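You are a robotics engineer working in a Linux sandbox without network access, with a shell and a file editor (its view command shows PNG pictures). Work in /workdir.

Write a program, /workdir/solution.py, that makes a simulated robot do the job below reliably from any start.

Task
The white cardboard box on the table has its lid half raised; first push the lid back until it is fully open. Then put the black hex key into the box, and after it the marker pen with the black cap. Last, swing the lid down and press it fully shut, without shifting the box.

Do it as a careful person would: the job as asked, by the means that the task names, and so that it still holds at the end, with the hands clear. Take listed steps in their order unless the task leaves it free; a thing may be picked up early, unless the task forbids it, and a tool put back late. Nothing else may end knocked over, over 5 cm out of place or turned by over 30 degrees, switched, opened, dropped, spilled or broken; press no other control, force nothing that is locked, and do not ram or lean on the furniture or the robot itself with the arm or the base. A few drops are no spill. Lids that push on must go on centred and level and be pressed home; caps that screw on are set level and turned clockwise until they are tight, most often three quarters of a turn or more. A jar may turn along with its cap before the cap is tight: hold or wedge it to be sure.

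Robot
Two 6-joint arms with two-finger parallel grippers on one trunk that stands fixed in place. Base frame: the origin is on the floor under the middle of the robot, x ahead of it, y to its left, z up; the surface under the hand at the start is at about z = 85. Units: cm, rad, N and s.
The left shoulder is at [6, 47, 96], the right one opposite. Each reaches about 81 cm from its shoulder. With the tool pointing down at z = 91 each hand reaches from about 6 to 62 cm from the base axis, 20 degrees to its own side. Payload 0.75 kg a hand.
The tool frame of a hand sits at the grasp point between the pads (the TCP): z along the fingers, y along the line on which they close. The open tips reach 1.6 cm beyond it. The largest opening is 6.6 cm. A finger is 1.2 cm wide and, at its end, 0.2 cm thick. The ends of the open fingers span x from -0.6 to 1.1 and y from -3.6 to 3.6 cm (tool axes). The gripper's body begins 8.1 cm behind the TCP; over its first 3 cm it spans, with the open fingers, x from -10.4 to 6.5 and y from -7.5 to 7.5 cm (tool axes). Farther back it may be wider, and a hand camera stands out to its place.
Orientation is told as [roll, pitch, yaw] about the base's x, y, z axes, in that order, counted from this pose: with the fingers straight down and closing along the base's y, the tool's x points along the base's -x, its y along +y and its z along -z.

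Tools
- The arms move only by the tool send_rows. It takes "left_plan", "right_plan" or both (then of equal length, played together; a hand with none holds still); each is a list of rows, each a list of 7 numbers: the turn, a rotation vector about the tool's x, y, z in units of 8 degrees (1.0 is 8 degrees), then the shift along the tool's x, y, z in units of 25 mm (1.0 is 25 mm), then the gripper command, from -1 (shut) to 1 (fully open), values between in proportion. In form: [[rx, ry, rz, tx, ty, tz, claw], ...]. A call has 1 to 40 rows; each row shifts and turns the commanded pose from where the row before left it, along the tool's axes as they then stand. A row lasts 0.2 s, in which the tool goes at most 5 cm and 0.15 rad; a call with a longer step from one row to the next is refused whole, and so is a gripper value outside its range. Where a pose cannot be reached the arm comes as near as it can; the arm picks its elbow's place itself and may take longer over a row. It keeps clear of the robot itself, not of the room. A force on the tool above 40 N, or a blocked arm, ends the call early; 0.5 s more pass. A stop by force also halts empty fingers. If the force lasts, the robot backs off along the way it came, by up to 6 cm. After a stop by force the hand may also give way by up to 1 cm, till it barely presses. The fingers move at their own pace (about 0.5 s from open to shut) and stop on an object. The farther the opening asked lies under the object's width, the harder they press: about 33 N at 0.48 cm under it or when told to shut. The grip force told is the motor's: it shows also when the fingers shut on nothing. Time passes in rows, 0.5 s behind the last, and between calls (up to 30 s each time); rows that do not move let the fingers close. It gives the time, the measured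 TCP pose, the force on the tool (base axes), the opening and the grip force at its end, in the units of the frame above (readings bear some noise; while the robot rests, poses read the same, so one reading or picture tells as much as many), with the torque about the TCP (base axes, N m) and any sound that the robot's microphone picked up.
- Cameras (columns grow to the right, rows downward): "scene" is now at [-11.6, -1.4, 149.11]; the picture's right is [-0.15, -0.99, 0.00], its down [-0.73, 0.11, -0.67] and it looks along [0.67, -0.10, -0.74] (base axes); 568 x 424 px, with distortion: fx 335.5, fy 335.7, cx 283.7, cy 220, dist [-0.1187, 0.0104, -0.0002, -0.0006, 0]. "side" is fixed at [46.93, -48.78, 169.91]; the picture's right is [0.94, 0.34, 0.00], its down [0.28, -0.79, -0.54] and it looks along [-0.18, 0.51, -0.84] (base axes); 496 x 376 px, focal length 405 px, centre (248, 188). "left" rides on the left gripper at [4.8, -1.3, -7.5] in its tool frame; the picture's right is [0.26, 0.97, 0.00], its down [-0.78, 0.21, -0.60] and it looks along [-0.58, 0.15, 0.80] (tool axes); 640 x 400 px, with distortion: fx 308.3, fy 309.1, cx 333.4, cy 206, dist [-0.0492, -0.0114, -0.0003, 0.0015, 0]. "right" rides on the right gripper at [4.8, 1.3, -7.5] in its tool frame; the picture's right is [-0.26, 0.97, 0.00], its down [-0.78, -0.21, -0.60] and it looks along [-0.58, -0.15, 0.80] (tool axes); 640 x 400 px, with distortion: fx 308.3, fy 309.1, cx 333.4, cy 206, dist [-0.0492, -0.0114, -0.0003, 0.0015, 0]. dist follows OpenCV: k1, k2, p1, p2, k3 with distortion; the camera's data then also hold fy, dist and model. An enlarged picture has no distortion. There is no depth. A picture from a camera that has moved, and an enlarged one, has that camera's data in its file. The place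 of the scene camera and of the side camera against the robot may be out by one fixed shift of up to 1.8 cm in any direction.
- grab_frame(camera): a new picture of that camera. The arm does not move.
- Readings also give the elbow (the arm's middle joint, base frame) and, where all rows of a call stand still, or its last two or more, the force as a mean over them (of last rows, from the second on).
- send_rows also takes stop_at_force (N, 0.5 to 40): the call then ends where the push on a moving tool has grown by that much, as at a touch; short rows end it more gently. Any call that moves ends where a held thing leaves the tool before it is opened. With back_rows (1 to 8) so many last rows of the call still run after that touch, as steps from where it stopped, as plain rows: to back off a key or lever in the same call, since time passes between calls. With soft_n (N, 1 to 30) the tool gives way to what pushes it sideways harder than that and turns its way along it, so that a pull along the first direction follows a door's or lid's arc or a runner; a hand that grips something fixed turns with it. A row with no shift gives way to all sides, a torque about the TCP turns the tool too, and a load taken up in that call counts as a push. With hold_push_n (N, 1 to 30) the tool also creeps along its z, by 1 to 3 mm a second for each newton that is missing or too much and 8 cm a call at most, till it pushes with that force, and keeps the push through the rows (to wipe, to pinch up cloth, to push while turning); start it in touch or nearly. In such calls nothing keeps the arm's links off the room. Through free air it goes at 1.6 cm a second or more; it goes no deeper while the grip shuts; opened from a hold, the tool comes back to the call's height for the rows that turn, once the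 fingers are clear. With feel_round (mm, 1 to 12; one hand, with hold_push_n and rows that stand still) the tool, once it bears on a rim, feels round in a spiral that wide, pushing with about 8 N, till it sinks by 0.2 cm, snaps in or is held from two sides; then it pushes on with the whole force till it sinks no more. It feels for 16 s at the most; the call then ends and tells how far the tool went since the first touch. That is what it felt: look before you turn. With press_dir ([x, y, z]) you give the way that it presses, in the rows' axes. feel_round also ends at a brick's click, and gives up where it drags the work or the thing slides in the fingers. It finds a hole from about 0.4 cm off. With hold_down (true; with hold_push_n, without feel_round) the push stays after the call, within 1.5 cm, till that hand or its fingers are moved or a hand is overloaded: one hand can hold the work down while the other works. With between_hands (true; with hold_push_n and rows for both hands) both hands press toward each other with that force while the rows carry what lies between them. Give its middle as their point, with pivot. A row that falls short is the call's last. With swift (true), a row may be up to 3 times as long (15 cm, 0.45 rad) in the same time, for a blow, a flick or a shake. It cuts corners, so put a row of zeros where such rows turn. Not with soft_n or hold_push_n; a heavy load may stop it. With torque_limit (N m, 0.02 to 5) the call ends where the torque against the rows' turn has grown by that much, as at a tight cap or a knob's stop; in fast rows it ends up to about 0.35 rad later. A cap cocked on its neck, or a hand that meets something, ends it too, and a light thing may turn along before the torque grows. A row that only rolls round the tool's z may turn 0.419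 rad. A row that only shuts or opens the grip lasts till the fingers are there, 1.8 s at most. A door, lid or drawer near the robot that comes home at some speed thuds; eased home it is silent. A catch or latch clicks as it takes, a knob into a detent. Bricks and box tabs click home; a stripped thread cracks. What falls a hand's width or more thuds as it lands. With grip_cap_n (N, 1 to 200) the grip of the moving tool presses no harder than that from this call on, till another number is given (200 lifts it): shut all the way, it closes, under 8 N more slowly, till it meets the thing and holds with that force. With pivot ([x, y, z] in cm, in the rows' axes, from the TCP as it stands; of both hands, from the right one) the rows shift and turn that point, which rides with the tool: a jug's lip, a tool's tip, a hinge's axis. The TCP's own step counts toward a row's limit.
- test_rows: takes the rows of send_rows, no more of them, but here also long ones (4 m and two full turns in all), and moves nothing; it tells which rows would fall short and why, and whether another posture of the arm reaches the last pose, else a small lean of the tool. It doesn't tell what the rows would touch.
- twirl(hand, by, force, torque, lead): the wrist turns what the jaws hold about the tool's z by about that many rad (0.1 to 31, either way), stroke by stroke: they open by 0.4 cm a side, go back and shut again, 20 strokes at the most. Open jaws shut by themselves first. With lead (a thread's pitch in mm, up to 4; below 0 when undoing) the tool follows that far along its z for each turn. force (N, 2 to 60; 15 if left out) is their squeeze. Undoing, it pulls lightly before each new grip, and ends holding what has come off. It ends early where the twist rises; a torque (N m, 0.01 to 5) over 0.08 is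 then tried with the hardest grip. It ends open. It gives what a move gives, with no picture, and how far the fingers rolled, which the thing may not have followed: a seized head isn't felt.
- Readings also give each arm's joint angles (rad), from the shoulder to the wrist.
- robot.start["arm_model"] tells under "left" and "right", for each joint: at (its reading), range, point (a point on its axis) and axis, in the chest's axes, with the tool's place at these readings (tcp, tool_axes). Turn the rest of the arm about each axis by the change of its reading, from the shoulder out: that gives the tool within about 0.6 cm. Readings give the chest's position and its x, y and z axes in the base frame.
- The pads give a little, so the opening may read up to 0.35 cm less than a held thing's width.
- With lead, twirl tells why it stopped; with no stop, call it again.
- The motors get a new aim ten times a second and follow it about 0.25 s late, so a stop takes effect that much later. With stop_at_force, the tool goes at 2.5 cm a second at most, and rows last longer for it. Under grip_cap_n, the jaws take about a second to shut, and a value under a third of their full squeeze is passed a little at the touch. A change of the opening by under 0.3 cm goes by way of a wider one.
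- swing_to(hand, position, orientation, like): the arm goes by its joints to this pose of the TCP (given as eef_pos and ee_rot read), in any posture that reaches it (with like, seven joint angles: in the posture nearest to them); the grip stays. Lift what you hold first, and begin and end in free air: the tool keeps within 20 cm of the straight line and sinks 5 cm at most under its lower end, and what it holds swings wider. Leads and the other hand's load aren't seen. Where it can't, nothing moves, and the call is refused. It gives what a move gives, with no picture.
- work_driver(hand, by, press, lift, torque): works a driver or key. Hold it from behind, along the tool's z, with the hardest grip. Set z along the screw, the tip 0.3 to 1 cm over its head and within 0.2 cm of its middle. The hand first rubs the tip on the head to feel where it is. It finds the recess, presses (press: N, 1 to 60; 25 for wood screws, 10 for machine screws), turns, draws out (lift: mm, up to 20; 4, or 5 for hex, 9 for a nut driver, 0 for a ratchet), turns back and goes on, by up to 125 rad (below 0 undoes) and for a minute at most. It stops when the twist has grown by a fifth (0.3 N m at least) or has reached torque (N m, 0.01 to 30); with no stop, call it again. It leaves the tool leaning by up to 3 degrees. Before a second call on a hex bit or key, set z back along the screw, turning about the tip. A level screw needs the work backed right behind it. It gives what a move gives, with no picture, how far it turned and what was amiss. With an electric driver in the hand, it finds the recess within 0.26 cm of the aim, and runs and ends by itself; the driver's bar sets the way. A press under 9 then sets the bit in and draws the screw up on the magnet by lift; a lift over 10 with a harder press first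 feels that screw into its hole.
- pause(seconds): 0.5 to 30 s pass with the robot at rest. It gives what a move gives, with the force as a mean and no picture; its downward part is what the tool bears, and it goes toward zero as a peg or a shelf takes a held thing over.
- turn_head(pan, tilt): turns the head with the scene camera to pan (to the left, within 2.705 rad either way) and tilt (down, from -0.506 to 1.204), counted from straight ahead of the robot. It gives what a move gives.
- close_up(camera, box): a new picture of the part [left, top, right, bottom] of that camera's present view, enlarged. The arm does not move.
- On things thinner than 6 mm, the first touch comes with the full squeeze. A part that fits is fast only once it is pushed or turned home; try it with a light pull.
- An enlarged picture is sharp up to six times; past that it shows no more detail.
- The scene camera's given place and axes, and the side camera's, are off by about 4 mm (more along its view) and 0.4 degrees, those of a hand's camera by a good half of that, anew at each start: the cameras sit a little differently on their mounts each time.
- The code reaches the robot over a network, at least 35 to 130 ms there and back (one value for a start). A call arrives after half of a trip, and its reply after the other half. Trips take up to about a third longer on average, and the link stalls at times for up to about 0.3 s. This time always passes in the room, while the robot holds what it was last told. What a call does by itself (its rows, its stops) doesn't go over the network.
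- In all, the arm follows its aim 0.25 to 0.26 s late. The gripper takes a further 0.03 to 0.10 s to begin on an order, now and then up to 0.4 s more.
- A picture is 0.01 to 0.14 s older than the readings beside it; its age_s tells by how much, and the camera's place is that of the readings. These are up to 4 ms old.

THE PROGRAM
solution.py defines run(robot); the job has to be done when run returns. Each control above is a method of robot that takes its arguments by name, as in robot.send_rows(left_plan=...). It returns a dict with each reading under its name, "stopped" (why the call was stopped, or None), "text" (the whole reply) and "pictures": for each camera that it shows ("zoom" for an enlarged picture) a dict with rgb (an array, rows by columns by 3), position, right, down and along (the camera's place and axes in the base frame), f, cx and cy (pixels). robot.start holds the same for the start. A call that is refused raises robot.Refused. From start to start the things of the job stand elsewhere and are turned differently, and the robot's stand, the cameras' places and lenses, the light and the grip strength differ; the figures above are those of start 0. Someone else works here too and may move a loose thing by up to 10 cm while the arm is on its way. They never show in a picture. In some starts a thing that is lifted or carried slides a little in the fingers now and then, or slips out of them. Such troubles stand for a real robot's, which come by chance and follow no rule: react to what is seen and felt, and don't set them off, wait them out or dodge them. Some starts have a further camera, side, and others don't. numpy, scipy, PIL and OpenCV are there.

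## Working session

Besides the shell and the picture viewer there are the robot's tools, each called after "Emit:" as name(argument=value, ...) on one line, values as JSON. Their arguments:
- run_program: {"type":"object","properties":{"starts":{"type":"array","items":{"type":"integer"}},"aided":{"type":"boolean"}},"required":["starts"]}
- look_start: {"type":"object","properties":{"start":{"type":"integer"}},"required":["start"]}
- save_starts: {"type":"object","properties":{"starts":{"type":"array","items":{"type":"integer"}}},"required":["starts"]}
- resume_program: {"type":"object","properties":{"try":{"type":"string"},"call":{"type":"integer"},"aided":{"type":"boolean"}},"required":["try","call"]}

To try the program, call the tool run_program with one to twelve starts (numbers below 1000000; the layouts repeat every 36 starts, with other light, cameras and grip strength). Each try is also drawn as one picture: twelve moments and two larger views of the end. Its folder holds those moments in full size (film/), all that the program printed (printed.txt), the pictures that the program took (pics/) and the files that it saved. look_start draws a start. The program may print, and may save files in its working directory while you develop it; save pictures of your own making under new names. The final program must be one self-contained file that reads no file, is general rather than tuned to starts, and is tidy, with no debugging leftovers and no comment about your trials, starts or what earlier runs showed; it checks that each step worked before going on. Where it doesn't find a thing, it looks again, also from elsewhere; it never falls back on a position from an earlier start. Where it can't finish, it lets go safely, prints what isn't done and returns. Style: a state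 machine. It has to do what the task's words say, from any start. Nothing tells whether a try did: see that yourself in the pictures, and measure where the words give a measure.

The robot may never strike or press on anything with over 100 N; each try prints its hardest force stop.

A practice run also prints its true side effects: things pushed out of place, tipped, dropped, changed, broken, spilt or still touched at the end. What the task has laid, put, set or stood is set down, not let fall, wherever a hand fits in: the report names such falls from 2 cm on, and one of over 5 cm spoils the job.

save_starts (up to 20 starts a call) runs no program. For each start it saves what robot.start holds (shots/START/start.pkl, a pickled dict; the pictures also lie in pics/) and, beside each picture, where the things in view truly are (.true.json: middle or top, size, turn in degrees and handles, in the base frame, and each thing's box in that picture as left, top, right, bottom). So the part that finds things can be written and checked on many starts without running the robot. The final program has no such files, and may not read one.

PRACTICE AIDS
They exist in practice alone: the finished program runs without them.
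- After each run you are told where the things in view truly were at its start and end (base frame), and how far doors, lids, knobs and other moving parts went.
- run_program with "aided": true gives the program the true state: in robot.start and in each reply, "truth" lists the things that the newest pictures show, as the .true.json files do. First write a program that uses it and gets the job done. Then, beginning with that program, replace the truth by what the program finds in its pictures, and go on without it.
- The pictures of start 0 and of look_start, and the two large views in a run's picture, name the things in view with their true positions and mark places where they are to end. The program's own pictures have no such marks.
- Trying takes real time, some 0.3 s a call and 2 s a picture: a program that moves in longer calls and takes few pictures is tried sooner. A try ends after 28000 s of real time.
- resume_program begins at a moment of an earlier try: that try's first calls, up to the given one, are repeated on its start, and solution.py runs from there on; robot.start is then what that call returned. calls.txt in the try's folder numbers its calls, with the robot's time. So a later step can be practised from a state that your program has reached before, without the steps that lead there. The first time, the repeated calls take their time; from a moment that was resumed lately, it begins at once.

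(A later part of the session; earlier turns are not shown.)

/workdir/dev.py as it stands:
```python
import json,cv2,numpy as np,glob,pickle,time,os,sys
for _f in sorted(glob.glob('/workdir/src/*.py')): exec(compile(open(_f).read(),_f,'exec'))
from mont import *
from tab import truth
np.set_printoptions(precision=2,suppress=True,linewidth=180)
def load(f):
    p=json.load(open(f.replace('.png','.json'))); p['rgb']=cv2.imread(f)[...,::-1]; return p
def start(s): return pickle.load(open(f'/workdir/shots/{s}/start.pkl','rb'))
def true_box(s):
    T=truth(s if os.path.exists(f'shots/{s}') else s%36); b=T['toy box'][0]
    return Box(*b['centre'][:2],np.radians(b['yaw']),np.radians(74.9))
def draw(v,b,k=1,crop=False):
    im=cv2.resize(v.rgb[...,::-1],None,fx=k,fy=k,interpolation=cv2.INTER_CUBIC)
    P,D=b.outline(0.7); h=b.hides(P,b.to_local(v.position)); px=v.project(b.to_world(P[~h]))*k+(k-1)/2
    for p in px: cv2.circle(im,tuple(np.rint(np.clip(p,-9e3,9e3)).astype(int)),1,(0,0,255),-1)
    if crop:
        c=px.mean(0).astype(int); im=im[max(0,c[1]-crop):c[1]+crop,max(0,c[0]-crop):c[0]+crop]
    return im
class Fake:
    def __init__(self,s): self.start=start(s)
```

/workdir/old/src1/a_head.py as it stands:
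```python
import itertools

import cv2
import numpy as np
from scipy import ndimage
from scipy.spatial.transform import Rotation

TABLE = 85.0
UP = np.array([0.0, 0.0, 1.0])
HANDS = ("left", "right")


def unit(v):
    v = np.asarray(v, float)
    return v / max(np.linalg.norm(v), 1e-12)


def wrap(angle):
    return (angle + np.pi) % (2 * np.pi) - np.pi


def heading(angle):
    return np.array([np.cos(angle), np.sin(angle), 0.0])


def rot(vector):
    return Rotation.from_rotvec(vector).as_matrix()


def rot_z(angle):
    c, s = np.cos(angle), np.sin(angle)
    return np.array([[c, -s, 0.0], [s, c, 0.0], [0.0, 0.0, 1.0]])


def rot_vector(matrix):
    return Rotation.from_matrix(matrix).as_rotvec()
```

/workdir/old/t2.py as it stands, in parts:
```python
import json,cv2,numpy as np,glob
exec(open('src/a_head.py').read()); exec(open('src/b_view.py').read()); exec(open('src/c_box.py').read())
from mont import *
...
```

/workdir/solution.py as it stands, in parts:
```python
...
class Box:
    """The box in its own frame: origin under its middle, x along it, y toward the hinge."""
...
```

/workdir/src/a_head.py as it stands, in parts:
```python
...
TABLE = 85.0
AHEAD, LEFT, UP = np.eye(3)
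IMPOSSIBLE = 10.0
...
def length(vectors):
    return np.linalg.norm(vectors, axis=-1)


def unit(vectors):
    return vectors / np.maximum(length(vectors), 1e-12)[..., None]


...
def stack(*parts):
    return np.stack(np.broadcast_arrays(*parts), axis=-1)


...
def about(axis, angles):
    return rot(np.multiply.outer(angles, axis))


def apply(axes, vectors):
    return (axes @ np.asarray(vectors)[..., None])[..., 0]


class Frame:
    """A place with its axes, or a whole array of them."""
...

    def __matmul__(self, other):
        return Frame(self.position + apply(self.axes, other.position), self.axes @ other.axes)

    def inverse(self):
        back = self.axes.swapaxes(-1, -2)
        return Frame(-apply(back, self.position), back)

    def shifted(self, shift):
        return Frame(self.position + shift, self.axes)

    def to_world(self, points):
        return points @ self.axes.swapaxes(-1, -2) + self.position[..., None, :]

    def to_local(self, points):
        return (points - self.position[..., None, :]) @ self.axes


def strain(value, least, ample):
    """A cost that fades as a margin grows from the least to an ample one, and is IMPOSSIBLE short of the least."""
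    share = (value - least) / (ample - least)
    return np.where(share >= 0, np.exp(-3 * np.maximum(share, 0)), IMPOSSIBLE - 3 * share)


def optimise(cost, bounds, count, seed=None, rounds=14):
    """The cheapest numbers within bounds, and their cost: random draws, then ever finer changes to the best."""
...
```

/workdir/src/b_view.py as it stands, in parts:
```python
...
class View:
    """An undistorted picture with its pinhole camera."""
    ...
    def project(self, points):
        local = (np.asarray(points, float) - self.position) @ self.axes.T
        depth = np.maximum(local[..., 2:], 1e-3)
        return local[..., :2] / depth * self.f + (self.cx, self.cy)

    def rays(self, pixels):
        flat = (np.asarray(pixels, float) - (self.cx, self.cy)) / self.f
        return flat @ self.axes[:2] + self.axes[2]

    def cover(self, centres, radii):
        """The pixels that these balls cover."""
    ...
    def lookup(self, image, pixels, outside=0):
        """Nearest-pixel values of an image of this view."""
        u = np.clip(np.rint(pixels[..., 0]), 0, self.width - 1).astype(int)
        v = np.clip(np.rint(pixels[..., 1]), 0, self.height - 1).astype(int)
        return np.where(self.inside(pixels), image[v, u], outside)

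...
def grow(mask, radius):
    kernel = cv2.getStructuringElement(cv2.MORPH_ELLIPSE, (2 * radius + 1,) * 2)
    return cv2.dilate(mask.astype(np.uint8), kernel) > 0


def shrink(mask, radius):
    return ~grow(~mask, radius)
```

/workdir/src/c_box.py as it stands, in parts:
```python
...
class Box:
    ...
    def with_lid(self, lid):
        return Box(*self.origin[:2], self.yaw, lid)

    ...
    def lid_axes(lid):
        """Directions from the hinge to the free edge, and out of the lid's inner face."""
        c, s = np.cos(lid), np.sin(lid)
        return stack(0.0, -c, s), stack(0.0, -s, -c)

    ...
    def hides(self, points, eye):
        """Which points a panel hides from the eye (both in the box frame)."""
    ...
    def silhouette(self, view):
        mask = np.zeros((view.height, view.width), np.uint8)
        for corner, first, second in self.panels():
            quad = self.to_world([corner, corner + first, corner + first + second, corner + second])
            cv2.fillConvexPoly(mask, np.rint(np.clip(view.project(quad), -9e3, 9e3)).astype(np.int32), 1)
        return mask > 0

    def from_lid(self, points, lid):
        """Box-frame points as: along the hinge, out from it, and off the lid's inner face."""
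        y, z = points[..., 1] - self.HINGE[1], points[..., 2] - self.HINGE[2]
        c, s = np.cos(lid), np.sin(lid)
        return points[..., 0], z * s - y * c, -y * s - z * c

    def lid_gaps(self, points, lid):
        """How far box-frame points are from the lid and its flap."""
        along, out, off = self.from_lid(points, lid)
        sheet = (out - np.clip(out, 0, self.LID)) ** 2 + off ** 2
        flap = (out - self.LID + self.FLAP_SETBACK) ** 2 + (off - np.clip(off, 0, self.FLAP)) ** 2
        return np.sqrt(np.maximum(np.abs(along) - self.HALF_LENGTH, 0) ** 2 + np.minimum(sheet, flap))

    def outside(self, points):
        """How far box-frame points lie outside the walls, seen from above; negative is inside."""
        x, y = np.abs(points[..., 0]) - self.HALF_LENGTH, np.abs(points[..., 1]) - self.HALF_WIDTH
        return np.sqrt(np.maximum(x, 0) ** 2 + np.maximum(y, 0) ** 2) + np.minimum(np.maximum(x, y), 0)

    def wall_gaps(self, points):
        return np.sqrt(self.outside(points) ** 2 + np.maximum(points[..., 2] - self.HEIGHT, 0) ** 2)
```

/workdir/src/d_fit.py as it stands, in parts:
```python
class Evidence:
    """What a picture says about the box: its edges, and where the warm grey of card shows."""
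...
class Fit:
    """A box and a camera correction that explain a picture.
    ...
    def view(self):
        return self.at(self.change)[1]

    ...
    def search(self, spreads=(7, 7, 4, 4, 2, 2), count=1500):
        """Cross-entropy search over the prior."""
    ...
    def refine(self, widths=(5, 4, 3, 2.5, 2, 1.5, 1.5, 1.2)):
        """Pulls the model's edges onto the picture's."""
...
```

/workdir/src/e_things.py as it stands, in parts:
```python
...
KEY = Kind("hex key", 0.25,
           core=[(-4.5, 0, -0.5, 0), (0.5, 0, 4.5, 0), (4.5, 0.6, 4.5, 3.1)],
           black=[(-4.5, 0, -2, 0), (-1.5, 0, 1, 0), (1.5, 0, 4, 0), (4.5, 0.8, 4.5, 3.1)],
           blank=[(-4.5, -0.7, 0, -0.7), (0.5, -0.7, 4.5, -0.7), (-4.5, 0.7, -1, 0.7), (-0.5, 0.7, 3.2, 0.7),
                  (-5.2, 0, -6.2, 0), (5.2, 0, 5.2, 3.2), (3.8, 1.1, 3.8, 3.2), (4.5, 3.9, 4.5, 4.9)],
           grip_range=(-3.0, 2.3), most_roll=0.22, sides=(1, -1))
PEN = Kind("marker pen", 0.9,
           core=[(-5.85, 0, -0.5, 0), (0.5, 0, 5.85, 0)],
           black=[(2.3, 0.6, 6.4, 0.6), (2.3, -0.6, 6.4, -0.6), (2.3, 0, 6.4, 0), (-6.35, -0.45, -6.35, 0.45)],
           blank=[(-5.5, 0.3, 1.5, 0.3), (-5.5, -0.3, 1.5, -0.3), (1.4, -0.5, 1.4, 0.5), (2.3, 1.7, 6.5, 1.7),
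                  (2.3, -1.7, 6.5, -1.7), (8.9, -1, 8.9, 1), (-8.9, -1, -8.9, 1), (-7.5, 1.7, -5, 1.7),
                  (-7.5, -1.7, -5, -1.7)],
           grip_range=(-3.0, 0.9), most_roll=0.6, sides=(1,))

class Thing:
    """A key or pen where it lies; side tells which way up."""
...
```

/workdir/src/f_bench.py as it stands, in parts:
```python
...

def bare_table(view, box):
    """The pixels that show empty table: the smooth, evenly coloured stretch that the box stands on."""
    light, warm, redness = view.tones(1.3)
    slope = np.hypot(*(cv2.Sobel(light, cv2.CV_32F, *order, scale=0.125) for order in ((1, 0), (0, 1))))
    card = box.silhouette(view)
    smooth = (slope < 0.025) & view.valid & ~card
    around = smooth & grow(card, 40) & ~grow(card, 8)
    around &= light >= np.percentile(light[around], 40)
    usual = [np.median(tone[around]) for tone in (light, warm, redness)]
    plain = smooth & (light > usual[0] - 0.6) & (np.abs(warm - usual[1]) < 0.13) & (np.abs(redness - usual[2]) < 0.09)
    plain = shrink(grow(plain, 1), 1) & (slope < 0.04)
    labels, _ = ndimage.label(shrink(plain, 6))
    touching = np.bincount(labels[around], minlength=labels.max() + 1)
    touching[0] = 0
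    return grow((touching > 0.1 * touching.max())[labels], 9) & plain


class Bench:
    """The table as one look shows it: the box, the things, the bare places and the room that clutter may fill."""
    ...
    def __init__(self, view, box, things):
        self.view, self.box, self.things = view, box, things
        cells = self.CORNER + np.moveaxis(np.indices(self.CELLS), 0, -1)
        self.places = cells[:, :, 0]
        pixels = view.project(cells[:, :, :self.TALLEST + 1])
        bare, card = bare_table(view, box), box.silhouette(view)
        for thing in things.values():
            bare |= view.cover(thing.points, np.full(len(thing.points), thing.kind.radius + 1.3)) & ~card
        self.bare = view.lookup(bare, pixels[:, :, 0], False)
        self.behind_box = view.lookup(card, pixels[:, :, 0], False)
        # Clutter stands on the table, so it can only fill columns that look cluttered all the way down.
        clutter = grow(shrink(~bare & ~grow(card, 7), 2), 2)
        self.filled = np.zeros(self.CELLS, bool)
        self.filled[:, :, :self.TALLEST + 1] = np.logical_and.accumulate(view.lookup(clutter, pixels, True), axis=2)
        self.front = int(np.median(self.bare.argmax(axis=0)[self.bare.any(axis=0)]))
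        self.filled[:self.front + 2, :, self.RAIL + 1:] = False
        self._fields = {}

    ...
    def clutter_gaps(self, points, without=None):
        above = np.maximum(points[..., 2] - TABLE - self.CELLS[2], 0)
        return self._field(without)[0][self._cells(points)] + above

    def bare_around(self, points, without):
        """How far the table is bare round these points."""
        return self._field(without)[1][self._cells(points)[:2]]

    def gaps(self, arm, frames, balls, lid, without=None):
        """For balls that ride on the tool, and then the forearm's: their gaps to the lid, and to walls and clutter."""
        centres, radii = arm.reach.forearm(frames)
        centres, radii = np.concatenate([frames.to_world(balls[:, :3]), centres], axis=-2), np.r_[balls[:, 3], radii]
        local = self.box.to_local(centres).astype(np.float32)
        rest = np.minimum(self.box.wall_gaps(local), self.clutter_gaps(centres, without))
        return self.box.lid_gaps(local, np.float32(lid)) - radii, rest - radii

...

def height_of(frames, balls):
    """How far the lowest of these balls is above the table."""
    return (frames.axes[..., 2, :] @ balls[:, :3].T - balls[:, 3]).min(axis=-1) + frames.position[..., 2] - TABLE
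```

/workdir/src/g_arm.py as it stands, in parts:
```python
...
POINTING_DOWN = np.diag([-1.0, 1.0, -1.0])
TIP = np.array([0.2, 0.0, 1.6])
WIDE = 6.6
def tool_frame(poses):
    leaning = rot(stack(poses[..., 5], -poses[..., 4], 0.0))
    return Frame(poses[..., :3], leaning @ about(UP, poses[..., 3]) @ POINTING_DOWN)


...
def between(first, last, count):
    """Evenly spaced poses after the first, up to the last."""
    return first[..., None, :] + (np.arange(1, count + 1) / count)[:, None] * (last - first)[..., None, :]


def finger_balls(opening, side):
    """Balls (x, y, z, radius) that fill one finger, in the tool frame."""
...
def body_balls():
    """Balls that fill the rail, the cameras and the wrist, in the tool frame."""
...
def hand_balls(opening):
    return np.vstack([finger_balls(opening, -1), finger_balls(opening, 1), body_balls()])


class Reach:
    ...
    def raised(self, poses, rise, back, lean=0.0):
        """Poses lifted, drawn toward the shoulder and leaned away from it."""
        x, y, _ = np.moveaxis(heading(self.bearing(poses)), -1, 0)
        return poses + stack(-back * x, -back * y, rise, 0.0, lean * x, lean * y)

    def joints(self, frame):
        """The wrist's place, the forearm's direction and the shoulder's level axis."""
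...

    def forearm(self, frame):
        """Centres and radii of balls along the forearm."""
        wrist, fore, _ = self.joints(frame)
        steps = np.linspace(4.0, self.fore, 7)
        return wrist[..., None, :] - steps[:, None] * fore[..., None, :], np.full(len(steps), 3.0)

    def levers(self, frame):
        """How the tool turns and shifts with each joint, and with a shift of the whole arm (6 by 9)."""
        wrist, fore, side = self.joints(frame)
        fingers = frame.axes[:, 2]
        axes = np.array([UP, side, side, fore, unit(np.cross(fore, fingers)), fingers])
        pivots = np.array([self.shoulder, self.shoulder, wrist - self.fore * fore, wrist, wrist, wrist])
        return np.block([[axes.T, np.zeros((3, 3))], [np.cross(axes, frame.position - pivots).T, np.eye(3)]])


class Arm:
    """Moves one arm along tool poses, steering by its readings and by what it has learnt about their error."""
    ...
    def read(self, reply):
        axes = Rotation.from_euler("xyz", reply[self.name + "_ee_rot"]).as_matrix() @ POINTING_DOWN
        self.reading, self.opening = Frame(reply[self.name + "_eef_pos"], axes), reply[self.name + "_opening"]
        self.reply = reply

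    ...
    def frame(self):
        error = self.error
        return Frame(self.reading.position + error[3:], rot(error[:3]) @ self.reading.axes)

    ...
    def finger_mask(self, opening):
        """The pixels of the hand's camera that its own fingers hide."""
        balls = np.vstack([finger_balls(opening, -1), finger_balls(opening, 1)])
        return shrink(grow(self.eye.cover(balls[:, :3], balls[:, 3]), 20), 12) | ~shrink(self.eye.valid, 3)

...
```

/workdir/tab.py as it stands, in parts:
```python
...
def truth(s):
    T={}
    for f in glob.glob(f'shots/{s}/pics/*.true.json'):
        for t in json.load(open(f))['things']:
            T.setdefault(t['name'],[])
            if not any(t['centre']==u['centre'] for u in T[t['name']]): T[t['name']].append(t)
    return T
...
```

View /workdir/v/a.png

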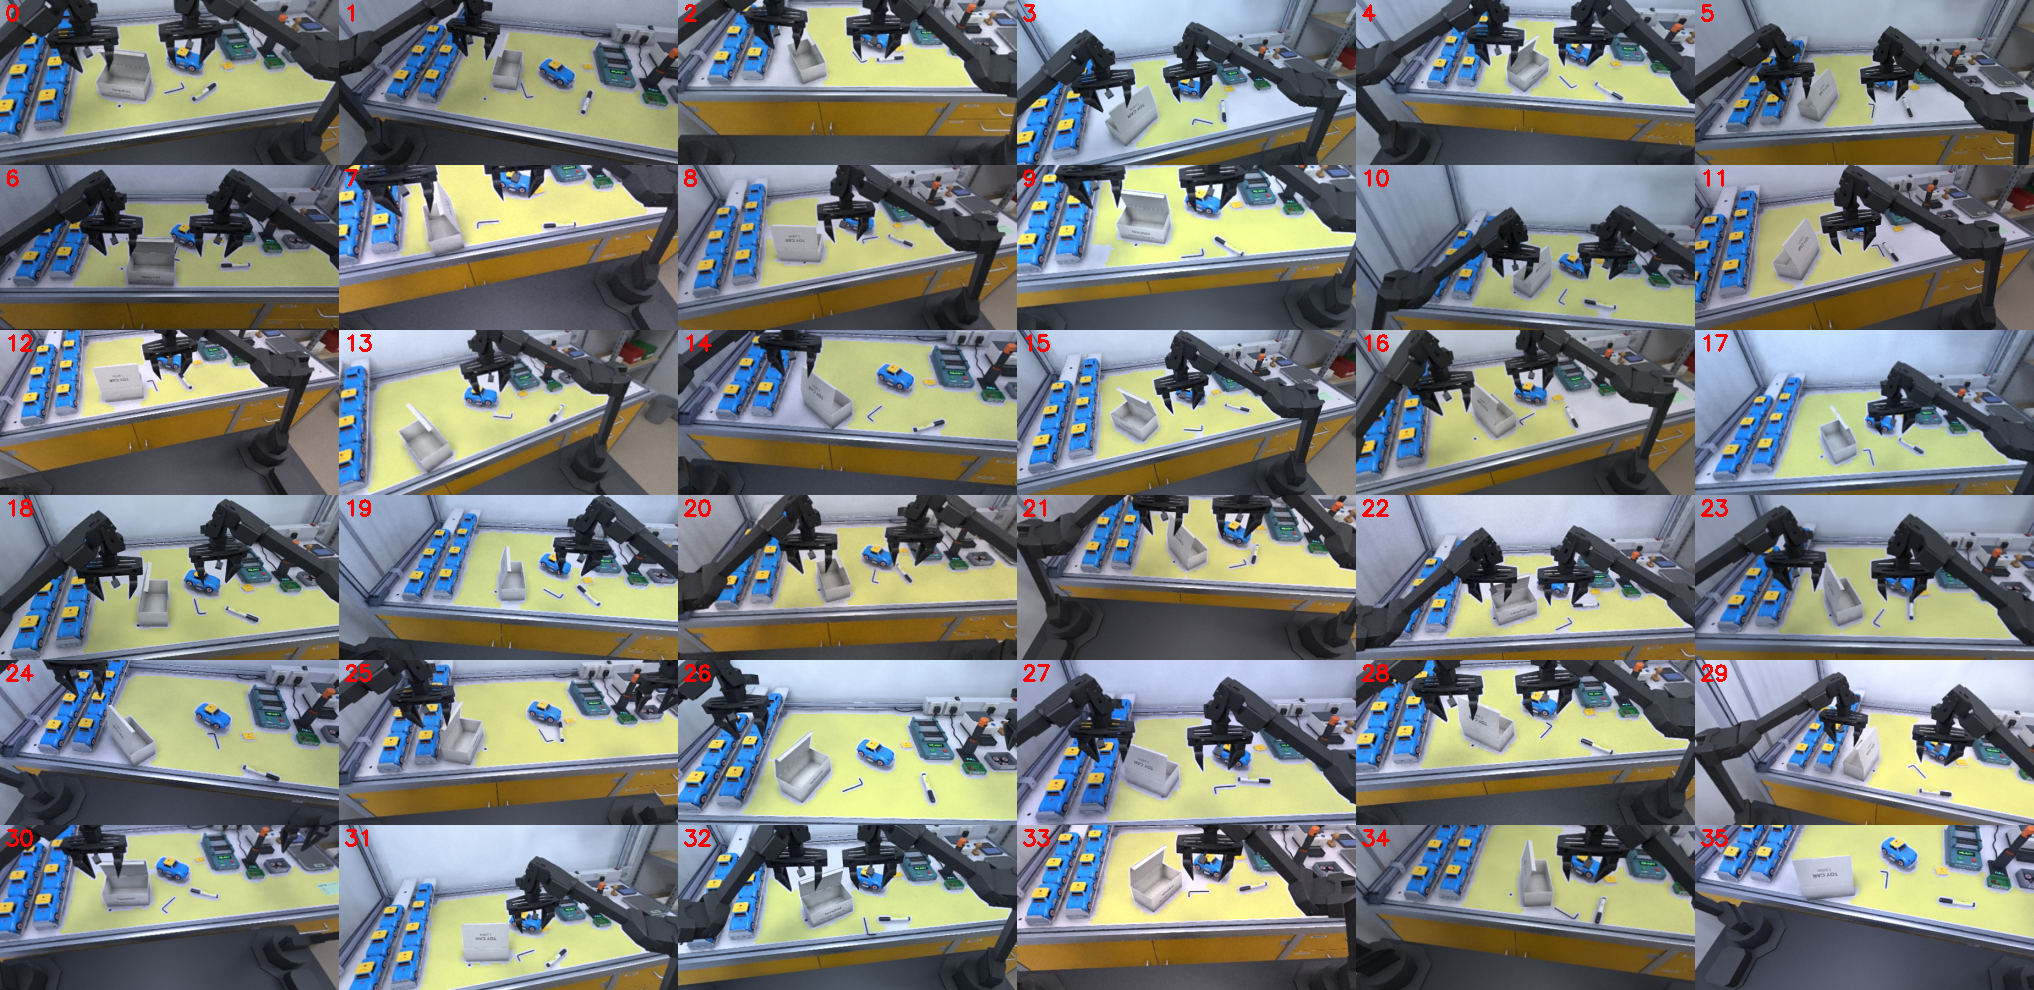

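```bash
cd /workdir && python - <<'E'
p='src/f_bench.py'; s=open(p).read()
s=s.replace('''def bare_table(view, box):
    """The pixels that show empty table: the smooth, evenly coloured stretch that the box stands on."""''','''def bare_table(view, box, loose):
    """The pixels that show table, empty but for the loose things: the smooth, even stretch that the box stands on."""''')
s=s.replace('''    plain = shrink(grow(plain, 1), 1) & (slope < 0.04)
''','''    plain = (shrink(grow(plain, 1), 1) & (slope < 0.04) | loose) & ~card
''')
s=s.replace('''    touching = np.bincount(labels[around], minlength=labels.max() + 1)
    touching[0] = 0
    return grow((touching > 0.1 * touching.max())[labels], 9) & plain''','''    touching = np.bincount(labels[around | loose], minlength=labels.max() + 1)
    touching[0] = 0
    return grow((touching > 0.05 * touching.max())[labels], 9) & plain''')
s=s.replace('''        bare, card = bare_table(view, box), box.silhouette(view)
        for thing in things.values():
            bare |= view.cover(thing.points, np.full(len(thing.points), thing.kind.radius + 1.3)) & ~card
''','''        card, loose = box.silhouette(view), np.zeros_like(view.valid)
        for thing in things.values():
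            loose |= view.cover(thing.points, np.full(len(thing.points), thing.kind.radius + 1.5))
        bare = bare_table(view, box, loose)
''')
i=s.index('    def gaps(self, arm'); j=s.index('def height_of')
s=s[:i]+'''    def note(self, kind, thing):
        """Records where a thing lies now, or with None that it does not lie on the table."""
        self.things = {other: known for other, known in {**self.things, kind: thing}.items() if known is not None}
        self._fields = {}

    def gaps(self, centres, radii, lid, without=None):
        """The gaps from these balls to the lid, and to the walls and the clutter."""
        local = self.box.to_local(centres).astype(np.float32)
        rest = np.minimum(self.box.wall_gaps(local), self.clutter_gaps(centres, without))
        return self.box.lid_gaps(local, np.float32(lid)) - radii, rest - radii

    def room(self, centres, radii, lid=None, without=None):
        """The least gap from these balls to anything that stands on the table."""
        return np.minimum(*self.gaps(centres, radii, self.box.lid if lid is None else lid, without)).min(axis=-1)


'''+s[j:]
open(p,'w').write(s)

p='src/g_arm.py'; s=open(p).read()
i=s.index('    def forearm(self'); j=s.index('    def levers(self')
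s=s[:i]+'''    def filled(self, frame, balls):
        """Centres and radii of balls that ride on the tool, followed by some along the forearm."""
        wrist, fore, _ = self.joints(frame)
        steps = np.linspace(4.0, self.fore, 7)
        forearm = wrist[..., None, :] - steps[:, None] * fore[..., None, :]
        return np.concatenate([frame.to_world(balls[:, :3]), forearm], axis=-2), np.r_[balls[:, 3], np.full(7, 3.0)]

'''+s[j:]
open(p,'w').write(s)

p='src/a_head.py'; s=open(p).read()
s=s.replace('''def strain(value, least, ample):''','''def strain(value, least, ample, weight=1.0):''').replace("np.exp(-3 * np.maximum(share, 0)), IMPOSSIBLE","weight * np.exp(-3 * np.maximum(share, 0)), IMPOSSIBLE")
s=s.replace('''    def __matmul__(self, other):''','''    def __getitem__(self, index):
        return Frame(self.position[index], self.axes[index])

    def __matmul__(self, other):''')
open(p,'w').write(s)
p='src/e_things.py'; s=open(p).read()
s=s.replace("grip_range=(-3.0, 0.9), most_roll=0.6","grip_range=(-3.0, 0.9), most_roll=0.45")
open(p,'w').write(s)
E
cat > src/h_plan.py <<'E'
# ---------------------------------------------------------------- planning: ways and looks

def reach_cost(arm, frames):
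    return strain(arm.reach.slack(frames).min(axis=-1), 0.5, 4.0)


def plan_route(bench, arm, goal):
    """Waypoints from where the hand is to a pose, clear of everything, and their cost."""
    start, balls = arm.pose, arm.balls()

    def margins(poses):
        frames = tool_frame(poses)
        return np.minimum(bench.room(*arm.reach.filled(frames, balls)), height_of(frames, balls)), arm.reach.slack(frames)

    def corners(numbers):
        return arm.reach.raised(start, *numbers.T[:3]), arm.reach.raised(goal, *numbers.T[3:])

    def cost(numbers):
        first, second = corners(numbers)
        path = np.concatenate([between(start, first, 6), between(first, second, count), between(second, goal, 6)], axis=1)
        gap, slack = margins(path)
        needed = np.minimum(*(min(0.8 * end, end - 0.2) + 0.25 * length(path[..., :3] - pose[:3])
                              for end, pose in zip(end_gaps, (start, goal))))
        spare = gap - np.minimum(needed, 2.8)
        travel = sum(length((b - a) * (1, 1, 1, 0, 20, 20)) for a, b in ((start, first), (first, second), (second, goal)))
        return (strain(spare.min(axis=1), -0.3, 1.5, 0.5) + np.exp(-np.maximum(spare, 0)).mean(axis=1)
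                + strain(slack.min(axis=1), least_slack, least_slack + 2, 0.5) + 0.012 * travel)

    end_gaps, end_slacks = margins(np.array([start, goal]))
    least_slack = min(0.5, end_slacks.min() - 0.3)
    count = 6 + int(length(goal[:3] - start[:3]) / 2.5 + 4 * abs(goal[3] - start[3]))
    numbers, total = optimise(cost, [(0, 24), (-4, 24), (-0.3, 0.6)] * 2, 240, np.zeros(6), rounds=8)
    return np.array([*corners(numbers), goal]), total


def plan_look(bench, arm, points, distance, like=None):
    """A pose from which the open hand's camera sees most of these points, not unlike a given one, and its cost."""
    box, eye, middle = bench.box, arm.eye, points.mean(axis=0)
    hidden, balls, bearing = arm.finger_mask(WIDE), hand_balls(WIDE), arm.reach.bearing(middle)
    turn, keep_turn = (np.array([bearing, 0, 0]), 0.05) if like is None else (like[3:], 0.35)

    def poses(numbers):
        turned = np.c_[np.zeros((len(numbers), 3)), numbers[:, :3]]
        spot = eye.position + numbers[:, 5:] * unit(eye.rays(numbers[:, 3:5]))
        return shifted(turned, middle - apply(tool_frame(turned).axes, spot))

    def cost(numbers):
        frames = tool_frame(poses(numbers))
        eyes = frames.to_world(eye.position[None])
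        seen = ~eye.lookup(hidden, eye.project(frames.to_local(points)), True)
        seen &= ~box.hides(box.to_local(points), box.to_local(eyes))
        gap = np.minimum(bench.room(*arm.reach.filled(frames, balls)), height_of(frames, balls))
        return (4 * (1 - seen.mean(axis=1)) + 1.5 * (1 - unit(eyes[:, 0] - middle)[:, 2])
                + 0.8 * np.abs(numbers[:, 5] / distance - 1) + keep_turn * np.abs(numbers[:, 0] - turn[0])
                + 0.5 * length(numbers[:, 1:3] - turn[1:]) + reach_cost(arm, frames[:, None])
                + strain(gap, 2.5 if arm.looks else 4.5, 6.5, 0.4))

    bounds = [(bearing - 2.8, bearing + 2.8), (-1, 1), (-1, 1), (0.2 * eye.width, 0.8 * eye.width),
              (0.1 * eye.height, 0.8 * eye.height), (0.9 * distance, 55)]
    numbers, total = optimise(cost, bounds, 2000)
    return poses(numbers[None])[0], total


# ---------------------------------------------------------------- planning: the lid

class Stroke:
    """One push that swings the lid from one angle to another, with the shut fingers or one of the open ones.

    Its nine numbers: the tool's yaw and lean, the fingertip's place along and out from the hinge, and how much the
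    yaw, the lean and the latter change on the way.
    """

    STAND_OFF, DRAW_BACK = 1.6, 4.0

    def __init__(self, bench, arm, end, finger):
        self.bench, self.box, self.arm, self.end = bench, bench.box, arm, end
        self.pressing = end == 0
        self.start = max(self.box.lid, np.radians(12)) if self.pressing else self.box.lid
        self.side = 1 if end > self.start else -1
        self.opening = WIDE if finger else 0.0
        self.tip = TIP + finger * WIDE / 2 * LEFT
        self.pusher = np.vstack([finger_balls(self.opening, side) for side in (-1, 1) if side != -finger])
        self.balls = np.vstack([self.pusher, body_balls()] + ([finger_balls(WIDE, -finger)] if finger else []))
        bearing = arm.reach.bearing(self.box.origin)
        places = [(-4, 4), (9.2, 9.7)] if self.pressing else [(-8.6, 8.6), (5.5, 9.7)]
        bounds = [(bearing - 2.8, bearing + 2.8), (-1.1, 1.1), (-1.1, 1.1), *places,
                  (-0.6, 0.6), (-0.6, 0.6), (-0.6, 0.6), (0, 0) if self.pressing else (-2, 2)]
        self.numbers, self.cost = optimise(self._cost, bounds, 1600)

    def _touch(self, along, out, off):
        """How far the finger's balls must stand back from the lid to just touch it."""
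        radii = self.pusher[:, 3]
        beyond = np.maximum(np.abs(along) - Box.HALF_LENGTH, 0) ** 2 + np.maximum(out - Box.LID, 0) ** 2
        flap = Box.FLAP * (out > Box.LID - 0.6) * (self.side > 0)
        back = flap - self.side * off + np.sqrt(np.maximum(radii ** 2 - beyond, 0))
        return np.where(beyond < radii ** 2, back, -4.0).max(axis=-1)

    def _poses(self, numbers, count):
        """The poses from hovering before the push to hovering after it, their lid angles, and the contact's slant."""
        shares = np.linspace(0, 1, count)[:, None]
        lids = self.start + shares[:, 0] * (self.end - self.start)
        now = numbers[:, None, :5] + shares * np.insert(numbers[:, None, 5:], 3, 0, axis=-1)
        turned = np.concatenate([np.zeros(now.shape[:2] + (3,)), now[..., :3]], axis=-1)
        axes = tool_frame(turned).axes
        outward, inner = Box.lid_axes(lids)
        away = self.side * inner @ self.box.axes.T
        place = self.box.to_world(Box.HINGE + now[..., 3:4] * AHEAD + now[..., 4:] * outward) - apply(axes, self.tip)
        local = self.box.to_local(Frame(place, axes).to_world(self.pusher[:, :3])).astype(np.float32)
        along, out, off = self.box.from_lid(local, np.float32(lids[:, None]))
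        back = self._touch(along, out, off)
        slant = np.max([np.abs(self._touch(along + a, out + b, off) - back) for a, b in ((1, 0), (-1, 0), (0, 1), (0, -1))],
                       axis=(0, 2))
        pushing = shifted(turned, place + back[..., None] * away)
        ready = shifted(pushing[:, [0, -1]], self.STAND_OFF * away[[0, -1]])
        hover = shifted(ready, -self.DRAW_BACK * axes[:, [0, -1], :, 2])
        poses = np.concatenate([hover[:, :1], ready[:, :1], pushing, ready[:, 1:], hover[:, 1:]], axis=1)
        return poses, np.pad(lids, 2, "edge"), slant

    def _cost(self, numbers):
        poses, lids, slant = self._poses(numbers, 3 + int(abs(self.end - self.start) / 0.3))
        frames = tool_frame(poses)
        to_lid, to_rest = self.bench.gaps(*self.arm.reach.filled(frames, self.balls), lids[:, None])
        to_lid[:, 1:-1, :len(self.pusher)] = np.inf
        to_rest[:, :, :len(self.pusher)] += 0.6 * self.pressing
        gap = np.minimum(np.minimum(to_lid, to_rest).min(axis=-1), height_of(frames, self.balls)).min(axis=-1)
        leverage = np.minimum(numbers[:, 4], numbers[:, 4] + numbers[:, 8])
        lean = length(poses[..., 4:])
        return (strain(gap, 0.9, 2.6) + strain(-slant, -1.3, 0.0, 1.5) + strain(leverage, 5.0, 10.0, 0.4)
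                + reach_cost(self.arm, frames) + 0.1 * length(numbers[:, 5:8]) + 0.15 * lean.max(axis=1) ** 2
                + self.pressing * (0.04 * np.abs(numbers[:, 3]) + 0.7 * lean[:, -1] ** 2))

    def path(self):
        return self._poses(self.numbers[None], 2 + int(abs(self.end - self.start) / 0.09))[0][0]

    def onward(self):
        """The way the lid gives at the end of the push."""
        return -self.side * self.box.axes @ Box.lid_axes(self.end)[1]


def plan_stroke(bench, arms, ends):
    """The best push toward the first of these lid angles, or if that is awkward toward a later one."""
    best = None
    for rank, end in enumerate(ends):
        for finger in (0,) if end == 0 else (0, 1, -1):
            for arm in arms:
                if length(bench.box.origin - arm.mount) < 86:
                    stroke = Stroke(bench, arm, end, finger)
                    stroke.cost += 0.35 * rank
                    best = stroke if best is None or stroke.cost < best.cost else best
            if best is not None and best.cost < 0.75 + 0.35 * rank:
                return best
    return best


# ---------------------------------------------------------------- planning: the key and the pen
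#
# A grip is four numbers: where along the thing, the tool's pitch and roll against it, and which way round.

def grip_bounds(kind):
    return [kind.grip_range, (-0.65, 0.65), (-kind.most_roll, kind.most_roll), (0, 1)]


def grip_frame(kind, grips):
    """The tool's frame in the thing's, with a fingertip just down on the table."""
    along, pitch, roll, way_round = np.moveaxis(grips, -1, 0)
    axes = about(AHEAD, roll) @ about(LEFT, pitch) @ about(UP, np.pi * np.rint(way_round)) @ POINTING_DOWN
    x, y, z = np.moveaxis(np.abs(axes[..., 2, :]), -1, 0)
    depth = TIP[2] - (kind.radius - 0.55 * x - (kind.radius + 0.2) * y) / z
    return Frame(stack(along, 0.0, 0.0) - apply(axes, stack(TIP[0], 0.0, depth)), axes)


def grip_cost(kind, grips):
    off_middle = (grips[:, 0] - 0.4) / 3.4
    return 0.3 * off_middle ** 2 + 0.7 * (grips[:, 1] / 0.65) ** 2 + 0.9 * (grips[:, 2] / kind.most_roll) ** 2


def approach_opening(kind):
    return 2 * kind.radius + 2.0


def release_opening(kind):
    return 2 * kind.radius + 0.7


def handling(bench, arm, thing, lying, grip, hovering, opening, lid):
    """A straight move between a hover and gripping the thing as it lies: its poses, and the hand's and thing's gaps."""
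    down = arm.reach.poses(lying @ grip)
    poses = np.concatenate([down[:, None], between(down, arm.reach.raised(down, *hovering), 4)], axis=1)
    frames = tool_frame(poses)
    hand_gap = bench.room(*arm.reach.filled(frames, hand_balls(opening)), lid, thing.kind)
    carried = (frames @ grip.inverse()[:, None]).to_world(thing.core)
    return poses, frames, carried, hand_gap, bench.room(carried, thing.kind.radius, lid, thing.kind)


def table_move(bench, arm, thing, lying, grips, back, lid):
    """Picking the thing from the table or setting it down there: the poses from the table up, and the cost."""
    kind = thing.kind
    poses, frames, _, hand_gap, thing_gap = handling(bench, arm, thing, lying, grip_frame(kind, grips), (4.5, back),
                                                     approach_opening(kind), lid)
    squeeze = np.minimum(thing_gap.min(axis=1) - np.minimum(thing_gap[:, 0], 1.5), 0)
    return poses, (strain(hand_gap.min(axis=1), 0.4, 2.0) + reach_cost(arm, frames) + 0.02 * np.abs(back)
                   + strain(height_of(frames[:, 0], body_balls()), 1.5, 4.0) - squeeze)


def box_move(bench, arm, thing, grips, numbers):
    """Setting the thing down in the open box: the poses from the floor up, where it comes to lie, and the cost."""
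    kind, box = thing.kind, bench.box
    x, y, yaw, pitch, roll, lift, *hovering = numbers.T
    grip = grip_frame(kind, grips)
    axes = about(UP, box.yaw + yaw) @ about(AHEAD, roll) @ about(LEFT, pitch)
    resting = Frame(box.to_world(stack(x, y, Box.FLOOR)), axes)
    lowest = np.minimum(height_of(resting, np.c_[thing.core, np.full(len(thing.core), kind.radius)]),
                        height_of(resting @ grip, hand_balls(release_opening(kind))))
    rise = Box.FLOOR + lift - lowest
    poses, frames, carried, hand_gap, thing_gap = handling(bench, arm, thing, resting.shifted(rise[:, None] * UP), grip,
                                                           hovering, release_opening(kind), Box.OPEN)
    fall = carried[:, 0, :, 2].mean(axis=1) - TABLE - Box.FLOOR - kind.radius
    inside = -box.outside(box.to_local(carried[:, 0])).max(axis=1) - kind.radius
    over_rim = np.minimum(carried[:, -1, :, 2].min(axis=1) - TABLE - kind.radius,
                          height_of(frames[:, -1], hand_balls(0.0))) - Box.HEIGHT
    cost = (0.3 * fall ** 2 + strain(-fall, -4.0, -3.0) + strain(hand_gap.min(axis=1), 0.45, 1.8, 1.3)
            + strain(np.minimum(thing_gap.min(axis=1), inside), 0.6, 2.8) + strain(over_rim, 1.2, 2.2, 0.2)
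            + reach_cost(arm, frames) + 0.02 * np.abs(hovering[1]) + 0.4 * np.abs(hovering[2]) + 0.2 * np.abs(roll))
    return poses, resting, cost


Carry = namedtuple("Carry", "cost arm grip pick put spot into_box numbers")
BACK = (-2.0, 4.0)


def pick_cost(bench, arm, thing, grips, back):
    poses, cost = table_move(bench, arm, thing, thing.frame, grips, back, None)
    return poses, cost + grip_cost(thing.kind, grips)


def plan_into_box(bench, arm, thing, picking=True, grip=None, seed=None):
    """How this arm can take the thing into the box: from where it lies, or else with a given or the best grip."""
    kind = thing.kind

    def rate(numbers):
        grips = numbers[:, :4]
        pick, cost = pick_cost(bench, arm, thing, grips, numbers[:, 4]) if picking else (grips, grip_cost(kind, grips))
        put, resting, put_cost = box_move(bench, arm, thing, grips, numbers[:, 5:])
        return cost + put_cost, pick, put, resting

    bounds = (grip_bounds(kind) if grip is None else list(zip(grip, grip))) + [
        BACK, (-4.5, 4.5), (-2.5, 2.5), (-np.pi / 2, 1.5 * np.pi), (-0.3, 0.3), (-0.5, 0.5), (0.5, 3.5),
        (8.0, 13.0), (-2.0, 7.0), (-0.1, 0.4)]
    numbers, cost = optimise(lambda pool: rate(pool)[0], bounds, 2400, seed, rounds=20)
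    _, pick, put, resting = rate(numbers[None])
    x, y, _ = resting.position[0]
    return Carry(cost, arm, numbers[:4], pick[0], put[0], Thing(kind, x, y, bench.box.yaw + numbers[7], thing.side), True,
                 numbers)


def plan_relay(bench, arm, thing, onward, picking=True, grip=None, seed=None):
    """How this arm can set the thing down on the table so that the onward carry can start from there."""
    kind = thing.kind

    def rate(numbers):
        grips, (pick_back, x, y, yaw, put_back, onward_back) = numbers[:, :4], numbers.T[4:]
        lying = Frame(stack(x, y, TABLE + kind.radius), about(UP, yaw))
        pick, cost = pick_cost(bench, arm, thing, grips, pick_back) if picking else (grips, 0.0)
        put, put_cost = table_move(bench, arm, thing, lying, grips, put_back, None)
        onward_grips = np.tile(onward.grip, (len(numbers), 1))
        _, onward_cost = table_move(bench, onward.arm, thing, lying, onward_grips, onward_back, Box.OPEN)
        points = lying.to_world(thing.core)
        bare = np.minimum(bench.bare_around(points, kind), bench.box.outside(bench.box.to_local(points)) - 1.0)
        return cost + put_cost + onward_cost + strain(bare.min(axis=1) - kind.radius, 0.3, 3.5, 0.7), pick, put

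    bounds = (grip_bounds(kind) if grip is None else list(zip(grip, grip))) + [
        BACK, (bench.front + 2, 56), (-35, 35), (-np.pi, np.pi), BACK, BACK]
    numbers, cost = optimise(lambda pool: rate(pool)[0], bounds, 2400, seed, rounds=18)
    _, pick, put = rate(numbers[None])
    return Carry(cost + onward.cost, arm, numbers[:4], pick[0], put[0], Thing(kind, *numbers[5:8], thing.side), False,
                 numbers)
E
cat > t3.py <<'E'
from dev import *
def tthing(kind,T):
    t=T[kind.name][0]; yaw=np.radians(t['yaw']); c=np.array(t['centre'])-about(UP,yaw)@(0,1.55*(kind is KEY),0)
    return Thing(kind,c[0],c[1],yaw,1)
def setup(s):
    """bench with true places; clutter from the truth of the car and ramps"""
    r=Fake(s); v=View(r.start['pictures']['scene']); T=truth(s); box=true_box(s)
    f=Fit(Evidence(v),box,[0,0,0,.05,.003,.003,.003,1.5,1.5,.3]).search((3,2,1),400).refine((3,2,1.5,1.2,1,1)); v=f.view
    things={k:tthing(k,T) for k in (KEY,PEN)}
    arms=[Arm(r,h) for h in ('left','right')]
    # paint the unparked hands out of the picture
    m=np.zeros(v.valid.shape,bool)
    for a in arms:
        c,rad=a.reach.filled(a.frame,hand_balls(6.6)); m|=v.cover(c,rad+1.6)
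    m&=grow(v.rgb.max(2)<70,3)
    v=copy.copy(v); good=shrink(bare_table(v,box,np.zeros_like(m)),2)
    blue=(v.rgb[...,2].astype(int)-v.rgb[...,0]>70)
    w=cv2.GaussianBlur(good.astype(np.float32),(0,0),25)[...,None]; fill=cv2.GaussianBlur(v.rgb*good[...,None].astype(np.float32),(0,0),25)/(w+1e-6)
    v.rgb=np.where((m&~blue)[...,None],fill,v.rgb).astype(np.uint8)
    b=Bench(v,box,things)
    for a in arms: a.looks=1
    return b,arms
if __name__=='__main__':
  for s in map(int,sys.argv[1:]):
    b,arms=setup(s); d=np.radians; line=f'{s}: '
    for lid,ends in ((75,[150]),(150,[65]),(65,[0])):
        b.box=b.box.with_lid(d(lid)); t0=time.time(); st=plan_stroke(b,arms,[d(e) for e in ends])
        p=st.path(); _,_,sl=st._poses(st.numbers[None],8)
        line+=f'{st.arm.name[0]}{"FS"[st.opening==0]} c{st.cost:.2f} sl{sl[0]:.1f} r{st.arm.reach.slack(tool_frame(p)).min():.1f} ln{length(p[:,4:]).max():.1f} {time.time()-t0:.0f}s | '
    print(line,flush=True)
E
export OMP_NUM_THREADS=1; (python t3.py $(seq 0 2 35) > o1.txt 2>&1 & python t3.py $(seq 1 2 35) > o2.txt 2>&1; wait); sort -n o1.txt o2.txt
```

```text
                                                     ~~~~~~~~~~~^^^^^^^^^^^^^^^^^^^^^^^^^^^^^
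                                                     ~~~~~~~~~~~^^^^^^^^^^^^^^^^^^^^^^^^^^^^^
                              ~~~~~~~~^^^^^^^^^^^^^^^^^^^^^^^^^^
                              ~~~~~~~~^^^^^^^^^^^^^^^^^^^^^^^^^^
                           ~~~~^^^^^^
                           ~~~~^^^^^^
                         ~~~~~~~~~~~^^^^^^^^^^^^^^^^^^^^^^^^^^^^^^^^^^^^^^^^^^^^^^^^^^^^
                         ~~~~~~~~~~~^^^^^^^^^^^^^^^^^^^^^^^^^^^^^^^^^^^^^^^^^^^^^^^^^^^^
           ~~~~~~^~~~~~~~~~~~~~~~~~~~~~~~~~~~~~~~~~~~~~~~~~~~~~~~~~~~~~~~
           ~~~~~~^~~~~~~~~~~~~~~~~~~~~~~~~~~~~~~~~~~~~~~~~~~~~~~~~~~~~~~~
    b.box=b.box.with_lid(d(lid)); t0=time.time(); st=plan_stroke(b,arms,[d(e) for e in ends])
    b.box=b.box.with_lid(d(lid)); t0=time.time(); st=plan_stroke(b,arms,[d(e) for e in ends])
    costs = rate(pool)
    costs = rate(pool)
    hover = shifted(ready, -self.DRAW_BACK * axes[:, [0, -1], :, 2])
    hover = shifted(ready, -self.DRAW_BACK * axes[:, [0, -1], :, 2])
    poses, lids, slant = self._poses(numbers, 3 + int(abs(self.end - self.start) / 0.3))
    poses, lids, slant = self._poses(numbers, 3 + int(abs(self.end - self.start) / 0.3))
    return np.concatenate([cost(part) for part in np.array_split(pool, 1 + len(pool) // 250)])
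    return np.concatenate([cost(part) for part in np.array_split(pool, 1 + len(pool) // 250)])
    return poses + np.concatenate([shift, np.zeros_like(shift)], axis=-1)
    return poses + np.concatenate([shift, np.zeros_like(shift)], axis=-1)
    self.numbers, self.cost = optimise(self._cost, bounds, 1600)
    self.numbers, self.cost = optimise(self._cost, bounds, 1600)
    stroke = Stroke(bench, arm, end, finger)
    stroke = Stroke(bench, arm, end, finger)
  File "/workdir/src/a_head.py", line 101, in rate
  File "/workdir/src/a_head.py", line 101, in rate
  File "/workdir/src/a_head.py", line 107, in optimise
  File "/workdir/src/a_head.py", line 107, in optimise
  File "/workdir/src/g_arm.py", line 16, in shifted
  File "/workdir/src/g_arm.py", line 16, in shifted
  File "/workdir/src/h_plan.py", line 115, in _poses
  File "/workdir/src/h_plan.py", line 115, in _poses
  File "/workdir/src/h_plan.py", line 120, in _cost
  File "/workdir/src/h_plan.py", line 120, in _cost
  File "/workdir/src/h_plan.py", line 147, in plan_stroke
  File "/workdir/src/h_plan.py", line 147, in plan_stroke
  File "/workdir/src/h_plan.py", line 88, in __init__
  File "/workdir/src/h_plan.py", line 88, in __init__
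  File "/workdir/t3.py", line 27, in <module>
  File "/workdir/t3.py", line 27, in <module>
Traceback (most recent call last):
Traceback (most recent call last):
ValueError: operands could not be broadcast together with shapes (229,2,6) (2,229,6) 
ValueError: operands could not be broadcast together with shapes (229,2,6) (2,229,6) 
```

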